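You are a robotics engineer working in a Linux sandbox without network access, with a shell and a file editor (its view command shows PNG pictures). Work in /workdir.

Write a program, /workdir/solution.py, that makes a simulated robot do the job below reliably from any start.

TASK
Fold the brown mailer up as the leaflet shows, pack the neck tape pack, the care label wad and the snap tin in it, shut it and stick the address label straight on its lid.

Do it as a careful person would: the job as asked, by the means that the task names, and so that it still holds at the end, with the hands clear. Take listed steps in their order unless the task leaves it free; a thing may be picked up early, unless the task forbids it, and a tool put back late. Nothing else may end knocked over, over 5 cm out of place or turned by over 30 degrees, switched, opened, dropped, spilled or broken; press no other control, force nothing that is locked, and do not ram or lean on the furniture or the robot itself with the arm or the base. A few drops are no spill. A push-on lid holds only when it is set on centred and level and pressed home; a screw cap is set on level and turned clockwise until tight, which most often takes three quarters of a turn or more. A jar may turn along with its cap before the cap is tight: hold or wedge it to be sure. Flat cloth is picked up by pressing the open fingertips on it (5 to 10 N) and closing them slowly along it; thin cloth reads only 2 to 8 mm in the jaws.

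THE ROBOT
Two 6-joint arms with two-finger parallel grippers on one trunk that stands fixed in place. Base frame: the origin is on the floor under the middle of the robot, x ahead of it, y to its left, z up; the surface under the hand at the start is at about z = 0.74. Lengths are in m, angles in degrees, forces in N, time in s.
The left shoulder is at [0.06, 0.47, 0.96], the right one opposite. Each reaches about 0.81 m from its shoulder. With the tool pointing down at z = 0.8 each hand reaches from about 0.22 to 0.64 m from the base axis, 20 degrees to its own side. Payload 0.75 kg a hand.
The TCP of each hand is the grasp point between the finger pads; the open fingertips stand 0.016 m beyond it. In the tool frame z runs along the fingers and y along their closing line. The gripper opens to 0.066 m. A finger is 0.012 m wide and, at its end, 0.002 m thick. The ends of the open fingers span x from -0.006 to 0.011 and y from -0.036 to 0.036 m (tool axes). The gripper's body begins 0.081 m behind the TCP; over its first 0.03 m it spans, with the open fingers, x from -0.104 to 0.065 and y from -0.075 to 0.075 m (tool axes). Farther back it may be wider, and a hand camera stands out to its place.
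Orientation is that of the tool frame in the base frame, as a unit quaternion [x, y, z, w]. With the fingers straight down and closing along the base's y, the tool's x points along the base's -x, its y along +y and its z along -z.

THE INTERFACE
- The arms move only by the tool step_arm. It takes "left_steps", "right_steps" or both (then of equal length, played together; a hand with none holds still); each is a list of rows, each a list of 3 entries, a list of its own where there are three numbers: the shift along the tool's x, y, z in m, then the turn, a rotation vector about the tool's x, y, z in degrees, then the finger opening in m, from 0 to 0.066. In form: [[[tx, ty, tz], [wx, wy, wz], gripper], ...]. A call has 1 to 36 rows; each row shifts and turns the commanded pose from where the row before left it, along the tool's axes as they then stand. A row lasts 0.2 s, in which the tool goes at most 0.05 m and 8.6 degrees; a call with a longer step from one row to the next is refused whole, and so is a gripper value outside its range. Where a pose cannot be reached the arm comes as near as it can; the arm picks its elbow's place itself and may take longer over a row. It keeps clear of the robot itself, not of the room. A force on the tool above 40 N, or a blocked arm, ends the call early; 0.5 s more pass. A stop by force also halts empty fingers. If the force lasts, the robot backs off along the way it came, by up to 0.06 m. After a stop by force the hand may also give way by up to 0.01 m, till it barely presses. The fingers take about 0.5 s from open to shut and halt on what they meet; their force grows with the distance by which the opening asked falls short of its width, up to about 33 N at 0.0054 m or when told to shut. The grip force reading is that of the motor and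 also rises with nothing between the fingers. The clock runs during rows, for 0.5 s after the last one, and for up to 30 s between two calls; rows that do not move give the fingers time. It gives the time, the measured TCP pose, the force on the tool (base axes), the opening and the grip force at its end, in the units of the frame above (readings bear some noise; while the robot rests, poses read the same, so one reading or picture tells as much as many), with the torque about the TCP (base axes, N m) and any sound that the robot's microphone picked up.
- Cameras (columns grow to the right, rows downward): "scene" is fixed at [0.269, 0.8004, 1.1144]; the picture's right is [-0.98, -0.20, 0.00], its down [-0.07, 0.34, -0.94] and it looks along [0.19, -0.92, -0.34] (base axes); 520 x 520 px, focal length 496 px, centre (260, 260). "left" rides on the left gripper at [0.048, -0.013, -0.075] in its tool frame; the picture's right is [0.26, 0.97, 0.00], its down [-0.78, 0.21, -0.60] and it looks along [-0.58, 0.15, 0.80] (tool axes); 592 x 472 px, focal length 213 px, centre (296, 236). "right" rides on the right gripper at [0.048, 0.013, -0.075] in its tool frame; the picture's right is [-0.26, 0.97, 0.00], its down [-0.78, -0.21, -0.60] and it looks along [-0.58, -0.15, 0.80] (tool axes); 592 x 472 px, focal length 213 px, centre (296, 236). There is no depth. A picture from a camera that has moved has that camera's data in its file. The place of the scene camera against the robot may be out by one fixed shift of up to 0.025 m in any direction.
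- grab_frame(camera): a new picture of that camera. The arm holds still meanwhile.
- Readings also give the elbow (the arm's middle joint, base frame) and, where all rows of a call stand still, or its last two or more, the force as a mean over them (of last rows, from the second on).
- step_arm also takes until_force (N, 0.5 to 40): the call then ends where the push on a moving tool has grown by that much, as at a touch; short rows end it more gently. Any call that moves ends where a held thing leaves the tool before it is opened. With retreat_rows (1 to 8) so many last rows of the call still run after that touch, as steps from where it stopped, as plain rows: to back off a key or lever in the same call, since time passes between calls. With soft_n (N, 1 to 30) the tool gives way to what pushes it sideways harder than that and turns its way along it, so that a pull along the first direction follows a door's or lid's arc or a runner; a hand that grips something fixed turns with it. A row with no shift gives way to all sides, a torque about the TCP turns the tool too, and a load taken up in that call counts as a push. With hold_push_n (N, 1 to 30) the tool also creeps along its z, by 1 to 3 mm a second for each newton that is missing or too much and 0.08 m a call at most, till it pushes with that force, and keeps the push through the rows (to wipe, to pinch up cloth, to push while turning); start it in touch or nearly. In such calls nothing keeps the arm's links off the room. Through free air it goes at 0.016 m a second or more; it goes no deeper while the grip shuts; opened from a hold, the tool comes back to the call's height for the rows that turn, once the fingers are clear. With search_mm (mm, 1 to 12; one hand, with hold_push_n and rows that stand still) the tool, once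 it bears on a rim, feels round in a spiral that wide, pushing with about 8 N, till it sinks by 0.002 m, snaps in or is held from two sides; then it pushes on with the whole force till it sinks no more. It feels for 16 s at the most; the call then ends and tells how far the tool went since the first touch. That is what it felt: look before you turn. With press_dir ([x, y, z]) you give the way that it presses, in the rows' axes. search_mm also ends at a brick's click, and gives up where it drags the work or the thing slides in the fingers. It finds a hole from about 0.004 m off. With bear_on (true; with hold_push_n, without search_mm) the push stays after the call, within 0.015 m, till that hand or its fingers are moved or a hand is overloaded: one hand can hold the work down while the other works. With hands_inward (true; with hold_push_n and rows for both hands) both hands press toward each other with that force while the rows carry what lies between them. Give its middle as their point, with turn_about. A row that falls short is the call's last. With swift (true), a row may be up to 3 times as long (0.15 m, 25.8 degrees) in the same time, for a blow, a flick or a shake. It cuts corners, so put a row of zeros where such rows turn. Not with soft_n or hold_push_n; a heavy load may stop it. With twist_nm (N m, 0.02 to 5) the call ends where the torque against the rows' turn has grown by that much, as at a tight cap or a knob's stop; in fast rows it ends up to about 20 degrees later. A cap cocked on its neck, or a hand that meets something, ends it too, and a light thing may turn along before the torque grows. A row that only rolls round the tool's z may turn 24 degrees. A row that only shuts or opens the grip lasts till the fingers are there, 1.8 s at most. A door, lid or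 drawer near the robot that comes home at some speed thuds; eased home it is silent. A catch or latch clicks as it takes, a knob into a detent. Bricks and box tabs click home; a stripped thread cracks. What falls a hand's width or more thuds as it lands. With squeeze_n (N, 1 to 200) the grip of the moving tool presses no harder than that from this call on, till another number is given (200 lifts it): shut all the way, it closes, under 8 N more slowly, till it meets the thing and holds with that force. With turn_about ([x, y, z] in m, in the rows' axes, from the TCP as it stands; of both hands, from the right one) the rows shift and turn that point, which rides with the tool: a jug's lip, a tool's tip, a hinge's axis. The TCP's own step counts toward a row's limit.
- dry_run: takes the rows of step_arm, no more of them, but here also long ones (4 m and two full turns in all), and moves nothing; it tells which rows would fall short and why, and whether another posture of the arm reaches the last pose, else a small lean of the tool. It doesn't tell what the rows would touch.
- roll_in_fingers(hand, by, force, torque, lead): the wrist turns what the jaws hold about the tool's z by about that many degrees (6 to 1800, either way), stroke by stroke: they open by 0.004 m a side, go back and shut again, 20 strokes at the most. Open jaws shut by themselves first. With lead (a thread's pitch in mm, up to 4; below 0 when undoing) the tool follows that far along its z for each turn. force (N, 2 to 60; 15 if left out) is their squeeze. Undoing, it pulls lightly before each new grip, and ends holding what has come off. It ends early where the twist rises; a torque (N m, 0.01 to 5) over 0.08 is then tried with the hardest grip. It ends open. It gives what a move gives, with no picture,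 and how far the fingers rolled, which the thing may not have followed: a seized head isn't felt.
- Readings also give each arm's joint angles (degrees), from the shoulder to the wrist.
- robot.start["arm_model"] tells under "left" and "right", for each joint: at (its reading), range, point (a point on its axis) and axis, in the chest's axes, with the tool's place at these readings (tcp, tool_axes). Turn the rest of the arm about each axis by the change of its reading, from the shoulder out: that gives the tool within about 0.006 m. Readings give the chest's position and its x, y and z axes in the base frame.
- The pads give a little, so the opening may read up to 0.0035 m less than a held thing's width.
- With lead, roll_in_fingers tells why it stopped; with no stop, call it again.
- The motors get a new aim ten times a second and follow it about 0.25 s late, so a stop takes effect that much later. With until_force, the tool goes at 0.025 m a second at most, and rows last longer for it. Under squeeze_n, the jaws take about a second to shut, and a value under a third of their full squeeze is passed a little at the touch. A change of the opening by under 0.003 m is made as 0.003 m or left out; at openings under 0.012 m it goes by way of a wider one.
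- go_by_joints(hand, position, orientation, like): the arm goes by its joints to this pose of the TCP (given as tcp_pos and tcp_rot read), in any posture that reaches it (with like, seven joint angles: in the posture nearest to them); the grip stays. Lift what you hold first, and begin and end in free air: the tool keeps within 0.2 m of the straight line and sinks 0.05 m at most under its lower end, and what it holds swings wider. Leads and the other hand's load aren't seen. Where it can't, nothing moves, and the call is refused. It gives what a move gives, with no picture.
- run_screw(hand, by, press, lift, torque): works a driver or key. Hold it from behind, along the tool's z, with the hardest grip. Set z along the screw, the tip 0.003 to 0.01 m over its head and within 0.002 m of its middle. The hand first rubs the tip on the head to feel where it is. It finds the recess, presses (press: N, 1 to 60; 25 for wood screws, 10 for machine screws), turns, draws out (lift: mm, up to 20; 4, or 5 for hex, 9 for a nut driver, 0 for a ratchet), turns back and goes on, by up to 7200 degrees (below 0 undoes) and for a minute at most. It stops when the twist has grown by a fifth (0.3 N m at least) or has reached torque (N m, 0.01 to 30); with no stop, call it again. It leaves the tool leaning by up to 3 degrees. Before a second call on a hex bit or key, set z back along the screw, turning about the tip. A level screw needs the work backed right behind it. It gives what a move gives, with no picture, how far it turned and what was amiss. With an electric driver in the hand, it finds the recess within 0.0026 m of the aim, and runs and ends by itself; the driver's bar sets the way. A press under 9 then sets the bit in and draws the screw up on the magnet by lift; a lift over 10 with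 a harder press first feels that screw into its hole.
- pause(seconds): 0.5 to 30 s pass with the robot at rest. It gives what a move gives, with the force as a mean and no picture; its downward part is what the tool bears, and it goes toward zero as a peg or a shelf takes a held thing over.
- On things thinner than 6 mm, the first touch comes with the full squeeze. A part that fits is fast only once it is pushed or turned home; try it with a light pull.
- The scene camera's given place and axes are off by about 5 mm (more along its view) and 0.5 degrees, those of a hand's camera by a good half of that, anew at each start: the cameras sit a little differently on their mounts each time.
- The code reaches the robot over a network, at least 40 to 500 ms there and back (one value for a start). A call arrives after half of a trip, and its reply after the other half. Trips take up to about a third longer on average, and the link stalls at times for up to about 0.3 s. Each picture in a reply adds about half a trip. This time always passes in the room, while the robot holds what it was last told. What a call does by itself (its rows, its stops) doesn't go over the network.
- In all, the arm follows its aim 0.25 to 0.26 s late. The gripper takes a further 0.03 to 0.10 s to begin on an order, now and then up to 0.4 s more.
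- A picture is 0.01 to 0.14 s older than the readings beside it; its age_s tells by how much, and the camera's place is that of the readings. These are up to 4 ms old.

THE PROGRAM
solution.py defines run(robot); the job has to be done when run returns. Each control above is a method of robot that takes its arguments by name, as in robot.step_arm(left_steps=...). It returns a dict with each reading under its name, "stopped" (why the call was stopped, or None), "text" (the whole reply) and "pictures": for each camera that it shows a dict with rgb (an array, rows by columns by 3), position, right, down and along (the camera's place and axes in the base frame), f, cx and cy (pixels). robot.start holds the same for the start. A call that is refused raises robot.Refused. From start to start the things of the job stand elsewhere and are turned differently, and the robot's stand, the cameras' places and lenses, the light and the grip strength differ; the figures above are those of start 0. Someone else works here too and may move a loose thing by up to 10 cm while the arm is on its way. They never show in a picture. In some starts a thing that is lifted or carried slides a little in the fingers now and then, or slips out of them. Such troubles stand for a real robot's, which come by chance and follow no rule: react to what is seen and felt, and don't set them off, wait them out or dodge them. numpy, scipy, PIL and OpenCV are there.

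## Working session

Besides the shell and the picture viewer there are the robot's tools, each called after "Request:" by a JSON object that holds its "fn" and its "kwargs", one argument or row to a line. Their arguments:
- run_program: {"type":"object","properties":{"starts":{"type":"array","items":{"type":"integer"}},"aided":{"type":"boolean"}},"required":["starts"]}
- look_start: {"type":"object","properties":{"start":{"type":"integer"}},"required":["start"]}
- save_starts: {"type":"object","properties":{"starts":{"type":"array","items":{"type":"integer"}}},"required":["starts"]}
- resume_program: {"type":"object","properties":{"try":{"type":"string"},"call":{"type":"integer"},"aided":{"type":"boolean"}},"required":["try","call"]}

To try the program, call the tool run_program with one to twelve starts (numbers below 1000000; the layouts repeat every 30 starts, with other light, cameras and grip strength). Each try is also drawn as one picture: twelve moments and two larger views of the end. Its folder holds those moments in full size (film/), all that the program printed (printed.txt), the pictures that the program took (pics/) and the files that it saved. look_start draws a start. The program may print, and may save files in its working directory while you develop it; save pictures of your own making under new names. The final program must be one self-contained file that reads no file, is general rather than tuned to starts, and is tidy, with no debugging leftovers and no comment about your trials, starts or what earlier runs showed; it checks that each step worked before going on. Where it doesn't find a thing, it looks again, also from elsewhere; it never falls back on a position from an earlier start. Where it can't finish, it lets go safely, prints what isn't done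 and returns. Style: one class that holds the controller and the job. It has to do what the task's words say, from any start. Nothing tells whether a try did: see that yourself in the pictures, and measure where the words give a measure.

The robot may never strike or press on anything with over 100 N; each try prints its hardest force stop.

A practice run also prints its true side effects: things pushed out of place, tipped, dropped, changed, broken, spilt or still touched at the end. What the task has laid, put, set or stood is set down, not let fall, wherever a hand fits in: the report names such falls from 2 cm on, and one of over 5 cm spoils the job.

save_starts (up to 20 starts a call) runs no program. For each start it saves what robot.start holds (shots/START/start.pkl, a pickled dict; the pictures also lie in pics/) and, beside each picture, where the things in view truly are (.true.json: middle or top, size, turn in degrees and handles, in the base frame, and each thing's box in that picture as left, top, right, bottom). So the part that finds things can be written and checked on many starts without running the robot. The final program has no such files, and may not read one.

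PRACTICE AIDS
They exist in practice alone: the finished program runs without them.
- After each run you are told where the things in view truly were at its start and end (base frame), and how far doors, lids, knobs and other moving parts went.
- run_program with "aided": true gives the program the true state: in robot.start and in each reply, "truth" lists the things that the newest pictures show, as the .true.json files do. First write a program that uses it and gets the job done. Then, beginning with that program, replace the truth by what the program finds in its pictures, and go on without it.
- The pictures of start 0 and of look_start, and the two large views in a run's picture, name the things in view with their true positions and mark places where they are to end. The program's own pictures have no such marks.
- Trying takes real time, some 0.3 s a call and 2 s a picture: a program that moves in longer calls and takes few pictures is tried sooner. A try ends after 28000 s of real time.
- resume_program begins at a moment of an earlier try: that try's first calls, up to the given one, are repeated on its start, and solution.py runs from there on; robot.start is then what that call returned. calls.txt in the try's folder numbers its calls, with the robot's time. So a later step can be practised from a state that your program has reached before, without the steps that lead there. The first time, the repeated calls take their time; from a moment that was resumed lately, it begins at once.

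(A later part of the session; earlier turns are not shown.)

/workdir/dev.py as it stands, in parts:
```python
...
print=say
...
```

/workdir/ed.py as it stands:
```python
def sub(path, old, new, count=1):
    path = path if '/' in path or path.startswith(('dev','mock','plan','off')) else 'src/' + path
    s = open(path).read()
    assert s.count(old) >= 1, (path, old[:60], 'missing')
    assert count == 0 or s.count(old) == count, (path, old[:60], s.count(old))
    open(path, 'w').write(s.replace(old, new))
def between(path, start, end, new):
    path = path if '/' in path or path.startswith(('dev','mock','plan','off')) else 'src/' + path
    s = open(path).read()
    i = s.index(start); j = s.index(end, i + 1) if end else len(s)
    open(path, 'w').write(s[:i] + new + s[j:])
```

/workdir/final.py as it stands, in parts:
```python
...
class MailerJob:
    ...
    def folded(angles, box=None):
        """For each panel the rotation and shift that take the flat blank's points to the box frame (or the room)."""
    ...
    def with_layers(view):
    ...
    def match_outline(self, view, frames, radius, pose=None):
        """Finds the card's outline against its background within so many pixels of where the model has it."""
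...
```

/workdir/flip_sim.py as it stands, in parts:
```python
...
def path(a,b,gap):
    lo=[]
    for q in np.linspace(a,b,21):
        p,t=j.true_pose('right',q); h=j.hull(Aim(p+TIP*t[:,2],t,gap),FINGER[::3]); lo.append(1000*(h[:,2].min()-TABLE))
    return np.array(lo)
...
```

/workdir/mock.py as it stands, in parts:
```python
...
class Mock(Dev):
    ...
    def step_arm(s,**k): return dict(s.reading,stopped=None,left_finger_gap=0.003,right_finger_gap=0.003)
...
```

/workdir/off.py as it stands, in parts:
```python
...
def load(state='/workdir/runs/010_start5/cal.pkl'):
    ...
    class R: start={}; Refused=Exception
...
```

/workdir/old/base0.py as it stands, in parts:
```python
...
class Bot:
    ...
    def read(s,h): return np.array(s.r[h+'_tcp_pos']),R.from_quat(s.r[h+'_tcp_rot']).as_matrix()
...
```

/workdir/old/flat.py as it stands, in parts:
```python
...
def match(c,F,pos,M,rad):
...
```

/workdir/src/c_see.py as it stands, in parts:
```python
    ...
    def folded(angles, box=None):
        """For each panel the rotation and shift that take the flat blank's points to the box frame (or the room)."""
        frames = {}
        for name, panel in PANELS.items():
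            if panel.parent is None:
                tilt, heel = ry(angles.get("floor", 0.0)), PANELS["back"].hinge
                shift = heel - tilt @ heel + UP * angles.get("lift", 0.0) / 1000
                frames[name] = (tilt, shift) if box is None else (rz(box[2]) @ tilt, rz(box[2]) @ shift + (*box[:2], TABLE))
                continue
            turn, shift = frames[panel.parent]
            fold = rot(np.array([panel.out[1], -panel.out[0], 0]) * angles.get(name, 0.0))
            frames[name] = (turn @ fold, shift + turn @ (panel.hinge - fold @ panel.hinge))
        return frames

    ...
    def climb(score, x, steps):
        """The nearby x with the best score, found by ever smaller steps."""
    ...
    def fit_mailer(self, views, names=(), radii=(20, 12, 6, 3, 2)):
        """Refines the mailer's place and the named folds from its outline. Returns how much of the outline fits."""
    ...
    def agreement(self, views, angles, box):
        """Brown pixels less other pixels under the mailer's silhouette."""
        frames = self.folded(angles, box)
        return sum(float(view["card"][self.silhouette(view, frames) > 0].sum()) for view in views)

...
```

```bash
cd /workdir; cat src/f_lid.py src/g_pack.py src/h_label.py; cat off.py wrap.py
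```

```text
    # ---------------------------------------------------------------- lid flaps and shutting

    def bend_flap(self, hand, flap, spot, skews, camera, angle):
        """Pinches a flap of the lid and turns it inward; it springs back to a good half of the angle."""
        name = flap if flap == "tuck" else f"{hand} {flap}"

        def hold(fold, gap=0.0):
            skew = np.interp(fold, (0, 110), skews)
            turn = pointing((-sin(skew), -cos(skew), 0), camera * np.array([-cos(skew), sin(skew), 0]))
            panel = name.replace("right", "left")
            return self.riding(pose((*spot, 1.5), turn, gap), panel, {**self.angles, panel: fold})

        start = hold(self.angles[name], 40)
        self.reach(hand, drawn_back(start, 0.05))
        self.play(hand, start, speed=0.08)
        self.pinch(hand, flap)
        self.play(hand, *map(hold, np.linspace(self.angles[name], angle, 7)), speed=0.06, free=False, wait=10)
        self.snap(name, hand)  #D
        self.angles[name] = 0.56 * angle
        self.play(hand, *map(hold, np.linspace(angle, self.angles[name], 4)), speed=0.06, free=False)
        self.grip(hand, 24)
        self.move({hand: drawn_back(self.aim[hand], 0.05)})

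    def crimp_wing(self, hand, angle):
        """Pushes a wing over and squeezes it against the lid, with one finger behind the lid."""
        def squeeze(fold, radius=40.0, play=0.0):
            v, w = 81.6 + radius * cos(fold) + 1.5 * sin(fold), 1.5 + radius * sin(fold) - 1.5 * cos(fold)
            turn = pointing((-sin(20), -cos(20), 0), np.array([-1.0, 0, 0]))
            return self.riding(pose((186, v + 2, w), turn, w + play, finger=np.sign(turn[2, 1])), "lid", self.angles)

        start = squeeze(self.angles[f"{hand} wing"] - 22, play=22)
        self.reach(hand, drawn_back(start, 0.03))
        self.play(hand, start, *[squeeze(fold, play=12) for fold in np.linspace(self.angles[f"{hand} wing"], 118, 5)],
                  speed=0.05, free=False)
        self.snap("pushed", hand)  #D
        self.play(hand, *map(squeeze, np.linspace(122, angle, 6)), speed=0.02, free=False, wait=2)
        self.say("crimp", self.reading[f"{hand}_finger_gap"], self.aim[hand].gap)  #D
        self.wait(10)
        self.snap("crimped", hand)  #D
        self.play(hand, *[squeeze(fold, play=8) for fold in (150, 135, 120, 100, 80)], speed=0.05, free=False)
        self.move({hand: drawn_back(self.aim[hand], 0.04)})
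        self.angles[f"{hand} wing"] = 0.595 * angle

    def fold_lid_flaps(self, hand):
        """Folds in the wing on this side, and with the left hand the tuck flap too."""
        wing = f"{hand} wing"
        self.stand_by(hand)
        self.hold_wall(OTHER[hand])
        self.glance([hand], {"lid": (-45, -10), wing: (self.angles[wing] - 20, self.angles[wing] + 20)})
        if hand == "left" and self.angles["tuck"] < 45:
            self.bend_flap(hand, "tuck", (271, 58), (25, 20), -1, 115)
            self.stand_by(hand)
            self.glance([hand], {"lid": (-45, -10), "tuck": (40, 90), wing: (0, 30)})
        if self.angles[wing] < 45:
            self.bend_flap(hand, "wing", (186, 122), (55, 25), 1, 105)
        self.crimp_wing(hand, 160)
        self.leave_wall(OTHER[hand])
        self.observe({"lid": (-45, -10), "tuck": (40, 90), wing: (60, 120)})
        self.check(self.angles[wing] > 85, f"the {wing} did not stay folded")

    def pin_wall(self, hand):
        """Presses on top of a side wall from outside, clear of the wing that is to slide in beside it."""
        for across in (88, 86.5, 85.5):
            aim = pose((12, across, 66.5), facing(-90, 38, -90), 0)
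            self.reach(hand, drawn_back(aim, 0.05))
            self.play(hand, shifted(aim, UP * 0.006), speed=0.06)
            self.settle(hand)
            self.play(hand, aim, pushing(aim, 0, 0, -15), speed=0.02, free=False, wait=1)
            self.relax(hand)
            _, v, w = 1000 * self.to_box(self.tip(hand)[0])
            self.say("pinned", v, w)  #D
            if abs(v) < 91.5 and w > 63:
                return
            self.let_up(hand, back=0.03)
        raise Setback("the side wall could not be held down")

    def reopen_lid(self, hand):
        """Swings a lid that hangs forward back by its tuck flap, so that it has spring again for the nip."""
        def hold(lid, gap=0.0):
            turn = pointing((sin(6), -cos(6), 0), np.array([1.0, 0, 0]))
            return self.riding(pose((271, 58, 1.5), turn, gap), "tuck", {**self.angles, "lid": lid})

        start = hold(self.angles["lid"], 40)
        self.reach(hand, drawn_back(start, 0.05))
        self.play(hand, start, speed=0.08)
        self.pinch(hand, "tuck")
        self.play(hand, *map(hold, np.linspace(self.angles["lid"], -40, 10)), speed=0.06, free=False, wait=15)
        self.snap("reopened", hand, "scene")  #D
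        self.play(hand, *map(hold, (-30, -20, -10)), speed=0.06, free=False)
        self.grip(hand, 30)
        self.move({hand: drawn_back(self.aim[hand], 0.05)})
        self.angles["lid"] = -10
        self.stand_by(hand)
        self.glance([hand], {"lid": (-40, 30), "tuck": (30, 90)})

    def shut_lid(self, hand):
        """Draws the lid forward, then nips lid and tuck flap so that the flap dips in behind the front wall.

        A lid that is nearly shut is only pressed. Returns whether it went all the way down."""
        def on(panel, u, lid, tuck=0.0):
            return 1000 * self.riding(pose((u, 34, 0), DOWN), panel, {"back": 90, "lid": lid, "tuck": tuck}).p

        def finger(spot, far, lean, gap):
            turn = ry(-lean) @ facing(-90, 4)
            return pose(spot, turn, gap, finger=far * np.sign(turn[0, 1]))

        def draw(lid):
            return finger(on("lid", 211, lid) + (np.interp(lid, (0, 45), (10, 2)), 0, 0), -1, 0, 20)

        def nip(lid, tuck, force=0.0):
            chord = on("lid", 187, lid) - on("tuck", 266, lid, tuck)
            lean = max(-10, np.degrees(np.arctan2(chord[2], chord[0])))
            aim = finger(on("tuck", 266, lid, tuck), -1, lean, min(66, np.linalg.norm(chord)))
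            return pushing(aim, *aim.turn[:, 2] * force)

        def shut(lid, lean=0):
            return pushing(finger(on("lid", 187, lid), 1, lean, 62), 0, 0, -3)

        if self.angles["lid"] > 68:
            self.reach(hand, drawn_back(shut(self.angles["lid"]), 0.04))
        else:
            behind, tuck = draw(self.angles["lid"] - 8), self.angles["tuck"]
            rest = 24 if self.angles["lid"] < -15 else 14  # a lid that has been forward before springs back farther
            self.reach(hand, drawn_back(behind, 0.085))
            self.play(hand, behind, speed=0.08)
            self.play(hand, *map(draw, np.linspace(self.angles["lid"], 52, 9)), speed=0.06, free=False, wait=10)
            self.snap("drawn", hand)  #D
            self.play(hand, draw(38), draw(rest), shifted(draw(rest), UP * 0.04), shifted(nip(rest, tuck), UP * 0.02), speed=0.08)
            self.snap("over", hand, "scene")  #D
            for stage in ([nip(rest, tuck), nip(rest + 11, tuck + 8, 1), nip(44, 80, 2)],
                          [nip(47, 95, 3), nip(50, 108, 4), nip(52, 119, 5)],
                          [nip(58, 119, 5), nip(65, 115, 5)], [shut(68, 15), shut(80, 8)]):
                self.play(hand, *stage, speed=0.04, free=False, wait=2)
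                self.snap("shutting", hand, "scene")  #D
        self.play(hand, shut(90), pushing(shut(90), 0, 0, -10), speed=0.04, free=False, wait=2)
        self.snap("pressed", hand, "scene")  #D
        return self.to_box(self.tip(hand)[0])[2] < LID_TOP + 0.004

    # ---------------------------------------------------------------- packing

    @staticmethod
    def item_grip(lean, gap=0.0):
        """The fingers astride an item, in the item's frame: the origin under its middle, x along it."""
        return pose((2, 0, 6.5), facing(0, lean), gap)

    def item_aim(self, name):
        """The lean and aim at which the left hand takes an item most easily, across its width."""
        place, (length, width, _) = self.places[name], THINGS[name].size
        foot = (*place[:2], TABLE + self.ground(name, place))
        headings = np.arange(0, 360, 30) if length == width else place[2] + np.array([0, 180])
        grips = [(lean, moved(self.item_grip(lean, min(66, width + 22)), rz(heading), foot))
                 for lean in (17, 6, 28) for heading in headings]
        return max(grips, key=lambda grip: min(self.comfort("left", grip[1], drawn_back(grip[1], 0.07)), 30)
                   - 1.2 * abs(grip[0] - 17))

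    def holds(self, name):
        return self.rehearsal is not None or 1000 * self.reading["left_finger_gap"] > THINGS[name].size[1] / 2

    def pick(self, name):
        """Takes an item, following it if it is moved meanwhile. Returns the lean of the grip, or None."""
        lean, aim = self.item_aim(name)
        if self.rehearsal is not None:
            self.elsewhere += [aim, drawn_back(aim, 0.07)]
            return lean
        self.travel("left", drawn_back(aim, 0.07)._replace(gap=OPEN))
        for height, most in ((0.03, 0.02), (0.0, 0.006)):
            self.settle("left", within=0.002)
            gone = self.spot("left", name)
            if gone > most:
                self.move({"left": shifted(self.aim["left"], UP * 0.04)})
                if gone == np.inf:
                    self.locate("left", name)
                return None
            place, heading = self.places[name], np.degrees(np.arctan2(*aim.turn[1::-1, 2]))
            heading += 0 if name == "snap tin" else wrap(place[2] - heading, 180)
            aim = moved(self.item_grip(lean, 1000 * aim.gap), rz(heading), (*place[:2], TABLE + self.ground(name, place)))
            self.move({"left": drawn_back(aim, height)}, speed=0.05)
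        self.grip("left", 0, wait=6, squeeze_n=14)
        gap = 1000 * self.reading["left_finger_gap"]  #D
        self.say("held", name, lean, gap)  #D
        if not self.holds(name):
            self.grip("left", 66, squeeze_n=200)
        self.way_back["left"] = [shifted(self.aim["left"], UP * 0.09), self.aim["left"]]
        self.move({"left": shifted(self.aim["left"], UP * 0.07)}, speed=0.06)
        return lean if self.aim["left"].gap == 0 and self.holds(name) else None

    def stow(self, name, lean):
        """Sets the item down in the box, tilted so that the hand clears lid and side wall. Returns False if it slips out."""
        (berth, tilt), (length, width, _) = BERTHS[name], THINGS[name].size
        turn, corner = rx(tilt) @ ry(min(0, lean - 17)), np.array([-length, -np.sign(tilt) * width, 0]) / 2000
        ahead = np.interp(lean, (17, 28), (0.005, 0.012))
        down = moved(self.item_grip(lean), turn, corner - turn @ corner + (ahead, berth / 1000, CARD))
        over = shifted(down, down.turn[:, 2] * 0.085 / down.turn[2, 2] * (0.4, 1, 1))
        self.reach("left", pose((-20, 160, 100), facing(-10, 20)), speed=0.15)
        for aim, speed in ((over, 0.1), (drawn_back(down, 0.03), 0.05), (drawn_back(down, 0.012), 0.04)):
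            if not self.holds(name):
                return False
            self.play("left", aim, speed=speed)
        self.settle("left")
        self.play("left", pushing(down, 0, 0, -2), speed=0.02, free=False, wait=1)
        self.snap("down", "left", "right")  #D
        self.grip("left", width + 8, squeeze_n=200)
        self.play("left", drawn_back(down, 0.02)._replace(gap=None), speed=0.03)
        self.play("left", over._replace(gap=None), speed=0.08)
        return True

    def packed(self, name):
        """Looks where the box is now, and whether the item lies in it."""
        if self.rehearsal is not None:
            return True
        self.reach("left", pose((-25, 25, 130), facing(0, 22), 66))
        self.glance(HANDS)
        place = self.find([self.look("left")], name, self.box, 0.09)
        if place is not None: self.say("in box", name, 1000 * self.to_box(np.r_[place[:2], 0])[:2], round(wrap(place[2] - self.box[2], 180)))  #D
        return place is not None and self.ground(name, place) == CARD

    def pack_item(self, name):
        for _ in range(7):
            lean = self.pick(name)
            stowed = lean is not None and self.stow(name, lean)
            self.way_back.clear()
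            if lean is None:
                continue
            if self.packed(name):
                return
            if self.seek("left", name):
                return self.check(stowed, f"the {name} was dropped and not found again")
        raise Setback(f"the {name} could not be put in the box")

    def pack(self):
        self.stand_by("right")
        for name in [name for name in BERTHS if name in self.places]:
            self.pack_item(name)
            self.places = {other: place for other, place in self.places.items() if other != name}
        self.observe()

    # ---------------------------------------------------------------- the label

    @staticmethod
    def label_grip(along, height, gap=0.0):
        """The lower fingertip at the label's right end, in a frame under the label's middle with y along it."""
        turn = rz(90) @ ry(28) @ rz(-14) @ pointing((1, 0, 0), np.array([0, 1.0, 0]))
        return pose((-11, along, height), turn, gap, finger=-np.sign(turn[2, 1]))

    def peel_label(self):
        """Lifts the label's overhanging end on one finger, pinches it and peels the label off along its length."""
        def at(*stage):
            place = self.places["label"]
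            return moved(self.label_grip(*stage), rz(place[2] + 90), (*place[:2], TABLE + FEEDER[2] / 1000))

        if self.rehearsal is not None:
            self.elsewhere += [at(-30, -13, 28), at(-10, 70)]
            return
        for _ in range(4):
            x, y, _ = self.places["label"]
            self.travel("right", Aim(np.array([x - 0.015, y, TABLE + 0.15]), facing(10, 24), OPEN))
            gone = self.spot("right", "label")
            if gone < 0.02:
                break
            if gone == np.inf:
                self.locate("right", "label")
        under = at(-30, -13, 28)
        above = shifted(drawn_back(under, 0.04), UP * 0.04)
        if self.solve("right", under.p - TIP * under.turn[:, 2], under.turn)[3] % 360 < 155:
            self.travel("right", above)
        else:
            self.jump("right", above.p + UP * 0.03, above.turn, WRIST_BENT_BACK)
        self.move({"right": [above, drawn_back(under, 0.025)]}, speed=0.05)
        self.settle("right")
        self.move({"right": under}, speed=0.03)
        self.move({"right": [at(-28, -4, 16), at(-27, 2, 9), at(-26.5, 7, 7)]}, speed=0.02, free=False)
        self.grip("right", 0)
        self.way_back["right"] = [at(-10, 70), at(-26.5, 7)]
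        self.move({"right": [at(-26, 12), at(-22, 24), at(-16, 39), at(-10, 70)]}, speed=0.03, free=False)

    def hanging_label(self):
        """How the label hangs from the right hand: its shift from the usual place and its turn, or None if it is not there."""
        if self.rehearsal is not None:
            return np.zeros(3)
        view, middle = self.look("left"), self.tip("right")[0] + rz(self.box[2]) @ LABEL_HANGS
        self.dump([view], "hang")  #D
        layers = self.tint(view, "white"), self.hidden(view, 1.0)
        corners = (self.solid("label", np.array([0, 0, 90])) - UP * TABLE) @ rx(-LABEL_DROOP).T

        def contrasts(x, reach):
            return self.contrast(view, *layers, middle + corners @ rz(self.box[2] + x[2]).T + (*x[:2], 0), reach)

        fits = []
        for x in map(np.array, product((-0.008, 0, 0.008), (0,), (-10, 0, 10))):
            for reach in (5.0, 2.5, 1.5):
                x = self.climb(lambda x: np.nansum(np.tanh(2 * contrasts(x, reach))), x, np.array([0.001, 0.001, 1.5]) * reach)
            fits.append(((contrasts(x, 2.0) > 0.1).mean(), x))
        share, x = max(fits, key=lambda fit: fit[0])
        self.say("hanging", share, x * (1000, 1000, 1))  #D
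        return x if share > 0.55 else None

    def fetch_label(self):
        """Brings the label over the lid. Returns the place that the mailer would need for it to land square in the middle."""
        for _ in range(3):
            self.peel_label()
            for height in (70, 56):
                self.move({"right": self.placed(self.label_grip(-17, 65 + height), 1)}, speed=0.1)
                self.settle("right")
                offset = self.hanging_label()
                if offset is not None:
                    return self.box - offset
            self.way_back.clear()
            self.locate("right", "label")
        raise Setback("the label did not come off its backing")

    def lay_label(self, box):
        """Rolls the label onto the lid from its free end, and pins that end while the fingers come away."""
        def at(along, height, gap=0.0):
            return self.placed(self.label_grip(along, 65 + height, gap), 1, box)

        self.move({"right": at(-17, 50)}, speed=0.05)
        self.settle("right")
        self.way_back.clear()
        self.move({"right": [at(-17, 38), at(-21, 29), at(-25, 18), at(-27, 8)]}, speed=0.02, free=False)
        pin = pose((0, 26, 65), facing(-90, 30), 20)
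        self.reach("left", drawn_back(pin, 0.04))
        self.play("left", shifted(pin, UP * 0.005), speed=0.05)
        self.play("left", pushing(pin, 0, 0, -8), speed=0.02, free=False, wait=1)
        self.move({"right": at(-27, 7, 10)}, speed=0.02, free=False, wait=3)
        self.move({"right": at(-60, 7, 10)}, speed=0.02, free=False)
        self.move({"right": [at(-90, 50, 10), at(-100, 90, 10)]}, speed=0.08)
        self.stand_by("right")
        self.let_up("left", back=0.004)

    def press_label(self):
        """Dabs the label down all along; stroking would drag the box."""
        for along in np.linspace(38, -38, 9):
            dab = pose((0, along, 65), facing(-90, 30), 20)
            self.play("left", shifted(dab, UP * 0.008), speed=0.05, free=False)
            self.play("left", dab, pushing(dab, 0, 0, -9), speed=0.03, free=False, wait=2)
            self.play("left", shifted(dab, UP * 0.008), speed=0.03, free=False)
import glob,pickle,numpy as np,os
os.makedirs('/tmp/off',exist_ok=True)
def load(state='/workdir/runs/010_start5/cal.pkl'):
    g={}
    src=''.join(open(f).read() for f in sorted(glob.glob('/workdir/src/*.py'))+['/workdir/dev.py']); g['SRC']=src
    src=src.replace("open('moves.pkl'","open('/tmp/off/moves.pkl'").replace("open('trace.txt'","open('/tmp/off/trace.txt'").replace("open('out.txt','w')","__import__('sys').stdout")
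    exec(compile(src,'sol','exec'),g)
    class R: start={}; Refused=Exception
    return g,g['Dev'](R(),state)


def check(g,j,tag,aims,angles={}):
    from scipy.spatial.distance import cdist
    C=j.card_points(angles,j.box); names=list(g['PANELS']); P={}; o=tag+': '
    for h,a in aims.items():
        pts=j.hull(a); P[h]=pts; d=cdist(pts,C).min(0)
        near=sorted(((d[j.face[1]==i].min(),n) for i,n in enumerate(names)))[:3]
        q=j.joints_for(h,a.p,a.turn)
        o+=f"{h[0]} q={None if q is None else np.round(q).astype(int)} ease={j.comfort(h,a):.0f} low={1000*(pts[:,2].min()-0.74):.0f} "+' '.join(f'{k}:{v*1000:.0f}' for v,k in near if v<0.02)+' | '
    if len(P)==2: o+=f"hands {1000*cdist(*P.values()).min():.0f}"
    print(o)
def show(b,n=5):
    print(len(b))
    for x in b[:n]: print('   ',round(x[1]*1000),round(x[2]),np.array(x[3])*1000,x[4:7])
_run=run
def run(robot):
    import traceback
    try: _run(robot)
    except SystemExit: say('EXIT')
    except Exception as e: say('ERROR',repr(e)[:200],' > '.join(f'{f.name}:{f.lineno}' for f in traceback.extract_tb(e.__traceback__)[1:]))
```

```bash
cd /workdir; cat > solution.py <<'Q'
import numpy as np
def run(robot):
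    def tell(r, tag):
        print(tag, r['time_s'], r['left_tcp_pos'], r['right_tcp_pos'], r['left_finger_gap'], r['right_finger_gap'], r['stopped'], [l for l in r['text'].split('\n') if 'reach' in l], [k for k in r if not k.startswith(('left_', 'right_', 'chest'))])
    z = [[0, 0, 0], [0, 0, 0], 0.066]
    tell(robot.step_arm(left_steps=[z], right_steps=[z]), 'start')
    tell(robot.step_arm(right_steps=[[[0, 0, 0.02], [0, 0, 0], 0.066]] * 9), 'down')
    tell(robot.step_arm(left_steps=[[[0, 0.005, 0], [0, 0, 0], 0.066]] * 18 + [[[0, 0.005, 0], [0, 0, 0], 0.03]] * 2,
                        right_steps=[[[0.02, 0, 0], [0, 0, 0], 0.066]] * 18 + [[[0.02, 0, 0], [0, 0, 0], 0.03]] * 2), 'short')
    tell(robot.step_arm(left_steps=[z] * 2, right_steps=[z] * 2), 'still')
    tell(robot.step_arm(left_steps=[[[0, -0.005, 0], [0, 0, 0], 0.066]] * 4, right_steps=[[[-0.02, 0, 0], [0, 0, 0], 0.066]] * 4), 'back')
    tell(robot.step_arm(right_steps=[[[0.02, 0, 0], [0, 0, 0], 0.066]] * 8 + [[[-0.02, 0, 0], [0, 0, 0], 0.066]] * 8), 'there and back')
    tell(robot.step_arm(left_steps=[z] * 2, right_steps=[z] * 2), 'still')
Q
```

```text
(no output)
```

Request:
{"fn": "resume_program", "kwargs": {
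  "try": "120_start137",
  "call": 1
}}

```text
start 137: the program ran to its end; ended at 14 s after 7 calls; force stops 0; side effects: none; picture: runs/127_start137/film.png
truly, at the start (base frame, m): brown mailer middle [0.351, 0.128, 0.741], turned -71.0 degrees; neck tape pack middle [0.351, 0.501, 0.756], turned 11.0 degrees; brown mailer inside top [0.355, 0.13, 0.743], turned -71.0 degrees; care label wad middle [0.383, 0.367, 0.757], turned 18.0 degrees; snap tin middle [0.371, 0.433, 0.757], turned 14.0 degrees; address label middle [0.364, -0.214, 0.816], turned -67.0 degrees; brown mailer right front ear middle [0.307, -0.009, 0.741], turned to -0.0 degrees (shut 90.0, open 0.0); brown mailer front wall middle [0.268, 0.099, 0.741], turned to 0.0 degrees (shut 90.0, open 0.0); brown mailer right outer wall middle [0.392, 0.01, 0.741], turned to -0.0 degrees (shut 90.0, open 0.0); brown mailer right wall top middle [0.404, -0.023, 0.741], turned to 0.0 degrees (shut 90.0, open 0.0); brown mailer right inner wall middle [0.415, -0.055, 0.741], turned to 0.0 degrees (shut 90.0, open 0.0); brown mailer right back ear middle [0.471, 0.048, 0.741], turned to 0.0 degrees (shut 90.0, open 0.0); brown mailer left front ear middle [0.231, 0.208, 0.741], turned to -0.0 degrees (shut 90.0, open 0.0); brown mailer back wall middle [0.434, 0.157, 0.741], turned to -0.0 degrees (shut 90.0, open 0.0); brown mailer left outer wall middle [0.31, 0.246, 0.741], turned to -0.0 degrees (shut 90.0, open 0.0); label feeder middle [0.42, -0.191, 0.777], turned -67.0 degrees
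truly, at the end (base frame, m): brown mailer middle [0.34, 0.127, 0.742], turned -72.0 degrees; neck tape pack middle [0.351, 0.501, 0.756], turned 11.0 degrees; brown mailer inside top [0.344, 0.128, 0.743], turned -72.0 degrees; care label wad middle [0.383, 0.367, 0.757], turned 18.0 degrees; snap tin middle [0.371, 0.433, 0.757], turned 14.0 degrees; address label middle [0.364, -0.214, 0.816], turned -67.0 degrees; brown mailer front wall middle [0.257, 0.1, 0.742], turned to -0.0 degrees (shut 90.0, open 0.0); brown mailer right front ear middle [0.293, -0.009, 0.742], turned to 0.0 degrees (shut 90.0, open 0.0); brown mailer right outer wall middle [0.379, 0.008, 0.742], turned to -0.0 degrees (shut 90.0, open 0.0); brown mailer left front ear middle [0.223, 0.209, 0.742], turned to 0.0 degrees (shut 90.0, open 0.0); brown mailer right wall top middle [0.389, -0.026, 0.742], turned to 0.0 degrees (shut 90.0, open 0.0); brown mailer right inner wall middle [0.4, -0.058, 0.742], turned to 0.0 degrees (shut 90.0, open 0.0); brown mailer left outer wall middle [0.302, 0.246, 0.742], turned to -0.0 degrees (shut 90.0, open 0.0); brown mailer back wall middle [0.424, 0.154, 0.742], turned to -0.0 degrees (shut 90.0, open 0.0); brown mailer right back ear middle [0.458, 0.044, 0.742], turned to 0.0 degrees (shut 90.0, open 0.0); brown mailer left wall top middle [0.291, 0.279, 0.742], turned to 0.0 degrees (shut 90.0, open 0.0)
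truly, parts that move: brown mailer right front ear turns from 90 (shut) to 0 (open) degrees: -0 at the start, -0 to -0 on the way, 0 at the end; brown mailer front wall turns from 90 (shut) to 0 (open) degrees: 0 at the start, 0 to 0 on the way, -0 at the end; brown mailer right outer wall turns from 90 (shut) to 0 (open) degrees: -0 at the start, -0 to -0 on the way, -0 at the end; brown mailer right wall top turns from 90 (shut) to 0 (open) degrees: 0 at the start, 0 to 0 on the way, 0 at the end; brown mailer right inner wall turns from 90 (shut) to 0 (open) degrees: 0 at the start, 0 to 0 on the way, 0 at the end; brown mailer right back ear turns from 90 (shut) to 0 (open) degrees: 0 at the start, 0 to 0 on the way, 0 at the end; brown mailer left front ear turns from 90 (shut) to 0 (open) degrees: -0 at the start, -0 to -0 on the way, 0 at the end; brown mailer back wall turns from 90 (shut) to 0 (open) degrees: -0 at the start, -0 to -0 on the way, -0 at the end
start 2.3 [0.3867, 0.4041, 1.0768] [0.2849, 0.0462, 0.9491] 0.0661 0.0661 None [] ['stopped', 'text', 'time_s', "left joints allow a turn about the tool's z of", "right joints allow a turn about the tool's z of", 'pictures']
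down 5.1 [0.3866, 0.4042, 1.0767] [0.2863, 0.0463, 0.7801] 0.0661 0.0661 None [] ['stopped', 'text', 'time_s', "right joints allow a turn about the tool's z of", 'pictures']
short 7.1 [0.3894, 0.4276, 1.0756] [0.2058, 0.0389, 0.7553] 0.0661 0.0661 None ["right hand out of reach, approached as far as the arm can: row 5 (row 5: the arm would meet the robot's body; short by 0.021 m and 0.0 degrees)"] ['stopped', 'text', 'time_s', 'right hand out of reach, approached as far as the arm can', "left joints allow a turn about the tool's z of", "right joints allow a turn about the tool's z of", 'pictures']
still 8.6 [0.3892, 0.4279, 1.0753] [0.2057, 0.0388, 0.7556] 0.0661 0.0661 None [] ['stopped', 'text', 'time_s', "left joints allow a turn about the tool's z of", "right joints allow a turn about the tool's z of", 'pictures']
back 10.3 [0.3865, 0.4102, 1.0752] [0.2847, 0.0463, 0.7765] 0.0661 0.0661 None [] ['stopped', 'text', 'time_s', "left joints allow a turn about the tool's z of", "right joints allow a turn about the tool's z of", 'pictures']
there and back 12.3 [0.3868, 0.4096, 1.0755] [0.2057, 0.0387, 0.7554] 0.0661 0.0661 None ["right hand out of reach, approached as far as the arm can: row 5 (row 5: the arm would meet the robot's body; short by 0.019 m and 0.0 degrees)"] ['stopped', 'text', 'time_s', 'right hand out of reach, approached as far as the arm can', "right joints allow a turn about the tool's z of", 'pictures']
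still 13.6 [0.3868, 0.4095, 1.0756] [0.2056, 0.0387, 0.7556] 0.0661 0.0661 None [] ['stopped', 'text', 'time_s', "left joints allow a turn about the tool's z of", "right joints allow a turn about the tool's z of", 'pictures']
```

```bash
cd /workdir; cat > t_hang.py <<'Q'
import glob,re,pickle,numpy as np,os
from off import load
g,j=load('/workdir/runs/121_start137/cal.pkl')
cases=[]
for o in sorted(glob.glob('runs/1[0-2]*/out.txt')):
    L=open(o).read().split('\n')
    for a,b in zip(L,L[1:]):
        if "'lift'" in b and 'fit' in b:
            f=os.path.dirname(o)+'/view'+re.match(r'\[(\d+)',a)[1]+'.pkl'
            if os.path.exists(f): cases.append(f)
out=[]
for f in cases:
    views,box,angles,truth=pickle.load(open(f,'rb'))
    views=[j.with_layers(v) for v in views]; j.box=box; j.angles=dict(angles)
    sh=[j.match_outline(v,j.folded(angles,box),2)[-1] for v in views]
    out.append((round(max(sh),2),round(sh[0],2),round(sh[1],2),f[5:18],round(angles['floor']),round(angles['back']),round(angles['lift'])))
out.sort(); print(len(out)); [print(o) for o in out[:12]]; print([o[2] for o in out])
Q
python t_hang.py
```

```text
54
(np.float64(0.53), np.float64(0.53), np.float64(0.35), '112_start70/v', 17, 53, 84)
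(np.float64(0.62), np.float64(0.22), np.float64(0.62), '112_start60/v', 18, 55, 88)
(np.float64(0.67), np.float64(0.67), np.float64(0.65), '112_start74/v', 20, 57, 88)
(np.float64(0.69), np.float64(0.68), np.float64(0.69), '108_start39/v', 22, 58, 86)
(np.float64(0.69), np.float64(0.69), np.float64(0.43), '108_start40/v', 20, 56, 89)
(np.float64(0.7), np.float64(0.62), np.float64(0.7), '112_start61/v', 19, 55, 90)
(np.float64(0.7), np.float64(0.67), np.float64(0.7), '112_start63/v', 19, 56, 87)
(np.float64(0.71), np.float64(0.61), np.float64(0.71), '108_start45/v', 20, 56, 87)
(np.float64(0.72), np.float64(0.72), np.float64(0.67), '106_start13/v', 20, 57, 88)
(np.float64(0.72), np.float64(0.72), np.float64(0.69), '108_start47/v', 23, 59, 86)
(np.float64(0.73), np.float64(0.39), np.float64(0.73), '117_start71/v', 20, 56, 88)
(np.float64(0.73), np.float64(0.73), np.float64(0.56), '115_start28/v', 20, 58, 87)
[np.float64(0.35), np.float64(0.62), np.float64(0.65), np.float64(0.69), np.float64(0.43), np.float64(0.7), np.float64(0.7), np.float64(0.71), np.float64(0.67), np.float64(0.69), np.float64(0.73), np.float64(0.56), np.float64(0.74), np.float64(0.74), np.float64(0.74), np.float64(0.73), np.float64(0.74), np.float64(0.75), np.float64(0.75), np.float64(0.76), np.float64(0.76), np.float64(0.76), np.float64(0.77), np.float64(0.78), np.float64(0.79), np.float64(0.79), np.float64(0.79), np.float64(0.79), np.float64(0.79), np.float64(0.74), np.float64(0.8), np.float64(0.8), np.float64(0.8), np.float64(0.81), np.float64(0.81), np.float64(0.81), np.float64(0.71), np.float64(0.57), np.float64(0.82), np.float64(0.85), np.float64(0.6), np.float64(0.86), np.float64(0.85), np.float64(0.88), np.float64(0.88), np.float64(0.77), np.float64(0.75), np.float64(0.77), np.float64(0.64), np.float64(0.69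), np.float64(0.81), np.float64(0.74), np.float64(0.81), np.float64(0.84)]
```

```bash
cd /workdir; python - <<'Q'
from ed import sub
sub('src/c_see.py','''tilt, heel = ry(angles.get("floor", 0.0)), PANELS["back"].hinge''','''tilt, heel = rx(angles.get("roll", 0.0)) @ ry(angles.get("floor", 0.0)), PANELS["back"].hinge''')
Q
cat > t_hang.py <<'Q'
import glob,re,pickle,numpy as np,os,sys,time
from multiprocessing import Pool
from off import load
g,j=load('/workdir/runs/121_start137/cal.pkl')
rz=g['rz']; pose=g['pose']
cases=[]
for o in sorted(glob.glob('runs/1[0-2]*/out.txt')):
    L=open(o).read().split('\n'); prev=None; first=None
    for a,b in zip(L,L[1:]):
        if b.strip().startswith('fit'):
            f=os.path.dirname(o)+'/view'+re.match(r'\[(\d+)',a)[1]+'.pkl'
            if "'lift'" in b and prev and os.path.exists(f): cases.append((f,prev))
            prev=f
def old(views):
    tilt=max(range(0,56,3),key=lambda t:j.agreement(views,{**j.angles,'floor':t,'back':36+t},j.box)); j.angles.update(floor=tilt,back=36+tilt)
    return j.fit_mailer(views,('floor','back','lift'))
def roll(views):
    tilt=max(range(0,56,3),key=lambda t:j.agreement(views,{**j.angles,'floor':t,'back':36+t},j.box)); j.angles.update(floor=tilt,back=36+tilt)
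    return j.fit_mailer(views,('floor','back','lift','roll','lid'))
def rough(views):
    tilt=max(range(0,56,3),key=lambda t:j.agreement(views,{**j.angles,'floor':t,'back':36+t},j.box)); j.angles.update(floor=tilt,back=36+tilt)
    names=('floor','back','lift','roll')
    x0=np.r_[j.box,[j.angles.get(n,0) for n in names]]; st=np.array([.008,.008,3,4,4,6,3])
    x=j.climb(lambda x:j.agreement(views,{**j.angles,**dict(zip(names,x[3:]))},x[:3])-20*(((x-x0)/st)**2).sum(),x0,st)
    j.box=x[:3]; j.angles.update(zip(names,x[3:]))
    return j.fit_mailer(views,names+('lid',))
def right(views): return rough(views[1:])
def rollr(views): return roll(views[1:])
def rollr2(views):
    roll(views[1:]); return j.fit_mailer(views[1:],('floor','back','lift','roll','lid'))
M=[globals()[n] for n in sys.argv[1:]]
def one(c):
    if c[0].startswith('dbg'):
        views,box,angles,aim=pickle.load(open(c[0],'rb')); fw=np.array(c[1]); off=np.array(c[2])/1000
    else:
        views,_,_,truth=pickle.load(open(c[0],'rb')); _,box,angles,t0=pickle.load(open(c[1],'rb'))
        angles={**angles,'back':61,'floor':25,'lift':90,'left wing':4}
        views=[j.with_layers(v) for v in views]
        fw=np.array(truth['front wall']['centre']) if 'front wall' in truth and truth['front wall']['n']==truth['brown mailer']['n'] else np.full(3,np.nan)
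        off=np.r_[box[:2]-t0['brown mailer']['centre'][:2],0]
    r=[]
    for m in M:
        j.box=box.copy(); j.angles=dict(angles); t=time.time(); s=m(views); t=time.time()-t
        T,S=j.folded(j.angles,j.box)['front']; p=T@np.array([-0.0881,0,0.0015])+S
        r.append((j.match_outline(views[1],j.folded(j.angles,j.box),2)[-1],*(1000*(p-fw-off)),j.angles.get('roll',0),j.angles['floor'],t))
    return r
extra=[('dbg/hang_120_start137_163.pkl',[0.23,0.114,0.857],[-5,-4,0]),('dbg/hang_120_start137_213.pkl',[0.248,0.09,0.888],[-5,-4,0]),('dbg/hang_120_start148_167.pkl',[0.245,-0.094,0.869],[5,4,0])]
with Pool(4) as P: R=np.array(P.map(one,cases+extra))
for k,m in enumerate(M):
    r=R[:-3,k]; print(m.__name__,'share',np.round(np.percentile(r[:,0],(0,5,25,50,75)),2).tolist(),'err mean',np.nanmean(r[:,1:4],0),'sd',np.nanstd(r[:,1:4],0),'max',np.nanmax(abs(r[:,1:4]),0),'roll',np.percentile(r[:,4],(0,50,100)),'t',r[:,6].mean().round(1),np.isnan(r[:,1]).sum())
    for e in R[-3:,k]: print('     ',round(e[0],2),e[1:6])
Q
nproc; OMP_NUM_THREADS=1 timeout 570 python t_hang.py old roll rollr rollr2 rough right
```

```text
2multiprocessing.pool.RemoteTraceback: 
"""
Traceback (most recent call last):
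  File "/workdir/t_hang.py", line 43, in one
    j.box=box.copy(); j.angles=dict(angles); t=time.time(); s=m(views); t=time.time()-t
                                                              ~^^^^^^^
  File "/workdir/t_hang.py", line 19, in roll
    return j.fit_mailer(views,('floor','back','lift','roll','lid'))
           ~~~~~~~~~~~~^^^^^^^^^^^^^^^^^^^^^^^^^^^^^^^^^^^^^^^^^^^^
  File "sol", line 846, in fit_mailer
KeyError: 'roll'
"""

The above exception was the direct cause of the following exception:

Traceback (most recent call last):
  File "/workdir/t_hang.py", line 48, in <module>
    with Pool(4) as P: R=np.array(P.map(one,cases+extra))
                                  ~~~~~^^^^^^^^^^^^^^^^^
KeyError: 'roll'
```

```bash
cd /workdir; sed -i "s/j.angles=dict(angles); t=/j.angles=dict(angles,roll=0.0); t=/; s/Pool(4)/Pool(2)/" t_hang.py; OMP_NUM_THREADS=1 timeout 570 python t_hang.py old roll rollr rollr2 right
```

```text
multiprocessing.pool.RemoteTraceback: 
"""
Traceback (most recent call last):
  File "/workdir/t_hang.py", line 40, in one
    off=np.r_[box[:2]-t0['brown mailer']['centre'][:2],0]
                      ~~^^^^^^^^^^^^^^^^
KeyError: 'brown mailer'
"""

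The above exception was the direct cause of the following exception:

Traceback (most recent call last):
  File "/workdir/t_hang.py", line 48, in <module>
    with Pool(2) as P: R=np.array(P.map(one,cases+extra))
                                  ~~~~~^^^^^^^^^^^^^^^^^
KeyError: 'brown mailer'
```

```bash
cd /workdir; python - <<'Q'
s=open('t_hang.py').read()
s=s.replace("off=np.r_[box[:2]-t0['brown mailer']['centre'][:2],0]","off=np.r_[box[:2]-t0['brown mailer']['centre'][:2],0] if 'brown mailer' in t0 else np.zeros(3)")
open('t_hang.py','w').write(s)
Q
OMP_NUM_THREADS=1 timeout 570 python t_hang.py old roll rollr rollr2 right 2>&1 | tail -25
```

```text
old share [0.35, 0.57, 0.71, 0.76, 0.8] err mean [-1.5 -1.3  1.3] sd [1.9 1.6 1.3] max [7.9 6.5 6.2] roll [0. 0. 0.] t 0.1 14
      0.21 [  7.3 -17.5  -6.8   0.    9.8]
      0.84 [-3.  -1.1 -1.   0.  23.7]
      0.36 [-7.  21.3  2.8  0.  21.1]
roll share [0.53, 0.64, 0.73, 0.77, 0.81] err mean [-1.5 -0.7  1.3] sd [1.6 1.3 1. ] max [5.4 6.2 4.1] roll [-1.1 -0.2  2.3] t 0.1 14
      0.83 [-1.9 -5.3  0.1  4.  15. ]
      0.85 [-2.5  0.1 -1.4 -0.3 23.6]
      0.35 [-8.4 20.7  3.9  0.6 21.5]
rollr share [0.58, 0.65, 0.74, 0.78, 0.81] err mean [-0.4 -0.6  0.4] sd [0.9 1.2 0.8] max [2.7 4.1 1.4] roll [-1.7 -0.2  2.6] t 0.1 14
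      0.68 [  0.3 -16.4  -1.6   4.8  13.6]
      0.84 [-2.4  0.4 -1.5 -0.4 23.5]
      0.43 [-10.2  31.7   6.6  -3.6  19.6]
rollr2 share [0.58, 0.65, 0.74, 0.79, 0.81] err mean [-0.3 -0.5  0.4] sd [0.9 1.5 0.7] max [2.7 6.4 1.5] roll [-1.3 -0.2  2.4] t 0.2 14
      0.86 [-1.6 -4.5 -0.2  4.  14.7]
      0.84 [-2.4  0.3 -1.5 -0.4 23.6]
      0.45 [-12.2  27.1   7.   -3.8  18.5]
right share [0.58, 0.65, 0.74, 0.78, 0.81] err mean [-0.4 -0.7  0.5] sd [0.9 1.3 0.7] max [2.5 6.5 1.5] roll [-1.6 -0.2  2.6] t 0.2 14
      0.84 [-1.2 -8.2 -0.1  4.2 14.4]
      0.84 [-1.7  0.3 -2.1 -0.3 23.5]
      0.49 [-21.5  17.8  13.5  -4.1  18. ]
```

```bash
cd /workdir; python - <<'Q'
s=open('t_hang.py').read()
s=s.replace("    r=[]\n","""    v=views[0]; place,axes=j.mount['left']
    if c[0].startswith('dbg'):
        eye,ax=v['pose']; turn=ax@axes.T; tip=eye-turn@place+0.016*turn[:,2]; sw=g['rotvec'](turn@aim['left'][1].T)[2]
        box=(tip+rz(sw)@(box-aim['left'][0]))*(1,1,0)+(0,0,box[2]+sw); print(c[0],box*(1000,1000,1))
    else: box=box+np.random.default_rng(len(c[0])+int(c[0][-7:-4].strip('wie'))).normal(size=3)*(0.008,0.012,3)*float(os.environ.get('P',0))
    r=[]
""")
s=s.replace("M=[","""def twice(views):
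    rough(views[1:]); return j.fit_mailer(views[1:],('floor','back','lift','roll','lid'))
def thrice(views):
    rollr2(views); return j.fit_mailer(views[1:],('floor','back','lift','roll','lid'))
def both(views):
    roll(views); return j.fit_mailer(views[1:],('floor','back','lift','roll','lid'))
M=[""")
s=s.replace("    for e in R[-3:,k]","    bad=np.abs(r[:,1:4]).max(1)>10; print('     bad',bad.sum(),np.round(np.sort(r[bad,0]),2).tolist())\n    for e in R[-3:,k]")
open('t_hang.py','w').write(s)
Q
for P in 0 1; do P=$P OMP_NUM_THREADS=1 timeout 280 python t_hang.py rollr2 thrice both right twice 2>&1 | tail -28; done
```

```text
dbg/hang_120_start137_163.pkl [313.1  80.3   0.3]
dbg/hang_120_start137_213.pkl [313.8  82.6  -3.4]
dbg/hang_120_start148_167.pkl [318.3 -82.4  -1.1]
rollr2 share [0.58, 0.65, 0.74, 0.79, 0.81] err mean [-0.3 -0.5  0.4] sd [0.9 1.5 0.7] max [2.7 6.4 1.5] roll [-1.3 -0.2  2.4] t 0.1 14
     bad 0 []
      0.87 [-1.6 -4.  -0.3  4.  14.7]
      0.84 [-2.4  0.3 -1.4 -0.4 23.6]
      0.66 [-5.6  1.9 -0.  -2.2 16.1]
thrice share [0.59, 0.65, 0.74, 0.79, 0.81] err mean [-0.4 -0.5  0.4] sd [0.9 1.5 0.7] max [2.7 6.5 1.5] roll [-1.2 -0.2  2.4] t 0.2 14
     bad 0 []
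      0.89 [-1.6  0.5 -1.4  4.  14.9]
      0.84 [-2.4  0.3 -1.5 -0.4 23.6]
      0.66 [-5.5  1.8 -0.1 -2.2 16.1]
both share [0.58, 0.65, 0.74, 0.78, 0.81] err mean [-0.4 -0.5  0.4] sd [0.9 1.5 0.7] max [2.6 6.5 1.5] roll [-1.2 -0.2  2.4] t 0.2 14
     bad 0 []
      0.89 [-1.6  0.4 -1.4  4.  14.9]
      0.85 [-2.5  0.2 -1.4 -0.3 23.6]
      0.66 [-5.5  1.3 -0.1 -2.2 16.1]
right share [0.58, 0.65, 0.74, 0.78, 0.81] err mean [-0.4 -0.7  0.5] sd [0.9 1.3 0.7] max [2.5 6.5 1.5] roll [-1.6 -0.2  2.6] t 0.2 14
     bad 0 []
      0.85 [-1.3 -7.5  0.   4.2 14.5]
      0.86 [-2.7  0.3 -1.2 -0.4 23.6]
      0.65 [-8.7  4.1  2.5 -2.7 16.3]
twice share [0.59, 0.65, 0.74, 0.78, 0.81] err mean [-0.4 -0.5  0.4] sd [0.9 1.5 0.7] max [2.6 6.5 1.5] roll [-1.3 -0.3  2.4] t 0.2 14
     bad 0 []
      0.89 [-1.6  0.3 -1.3  3.9 14.9]
      0.84 [-2.4  0.3 -1.4 -0.4 23.6]
      0.66 [-5.8  2.   0.2 -2.3 16. ]
dbg/hang_120_start137_163.pkl [313.1  80.3   0.3]
dbg/hang_120_start137_213.pkl [313.8  82.6  -3.4]
dbg/hang_120_start148_167.pkl [318.3 -82.4  -1.1]
rollr2 share [0.59, 0.65, 0.73, 0.78, 0.81] err mean [-0.2 -0.6  0.3] sd [2.1 4.2 1.2] max [11.1 16.1  4.9] roll [-1.5 -0.2  2.4] t 0.1 14
     bad 3 [0.68, 0.74, 0.79]
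      0.87 [-1.6 -4.  -0.3  4.  14.7]
      0.84 [-2.4  0.3 -1.4 -0.4 23.6]
      0.66 [-5.6  1.9 -0.  -2.2 16.1]
thrice share [0.58, 0.65, 0.74, 0.78, 0.81] err mean [-0.1 -0.6  0.3] sd [1.7 3.3 1. ] max [ 9.2 14.7  3.8] roll [-1.2 -0.2  2.4] t 0.2 14
     bad 1 [0.69]
      0.89 [-1.6  0.5 -1.4  4.  14.9]
      0.84 [-2.4  0.3 -1.5 -0.4 23.6]
      0.66 [-5.5  1.8 -0.1 -2.2 16.1]
both share [0.58, 0.65, 0.74, 0.78, 0.81] err mean [-0.4 -0.2  0.4] sd [0.9 2.3 0.7] max [2.7 8.3 1.5] roll [-1.4 -0.2  2.4] t 0.2 14
     bad 0 []
      0.89 [-1.6  0.4 -1.4  4.  14.9]
      0.85 [-2.5  0.2 -1.4 -0.3 23.6]
      0.66 [-5.5  1.3 -0.1 -2.2 16.1]
right share [0.42, 0.58, 0.74, 0.77, 0.81] err mean [-1.  -0.   1.4] sd [1.8 4.  4. ] max [ 6.5 12.4 24.2] roll [-2.6 -0.3  2.4] t 0.2 14
     bad 3 [0.42, 0.49, 0.77]
      0.85 [-1.3 -7.5  0.   4.2 14.5]
      0.86 [-2.7  0.3 -1.2 -0.4 23.6]
      0.65 [-8.7  4.1  2.5 -2.7 16.3]
twice share [0.59, 0.65, 0.74, 0.78, 0.81] err mean [-0.4 -0.5  0.4] sd [0.9 2.1 0.8] max [2.7 8.  1.6] roll [-1.6 -0.2  2.4] t 0.2 14
     bad 0 []
      0.89 [-1.6  0.3 -1.3  3.9 14.9]
      0.84 [-2.4  0.3 -1.4 -0.4 23.6]
      0.66 [-5.8  2.   0.2 -2.3 16. ]
```

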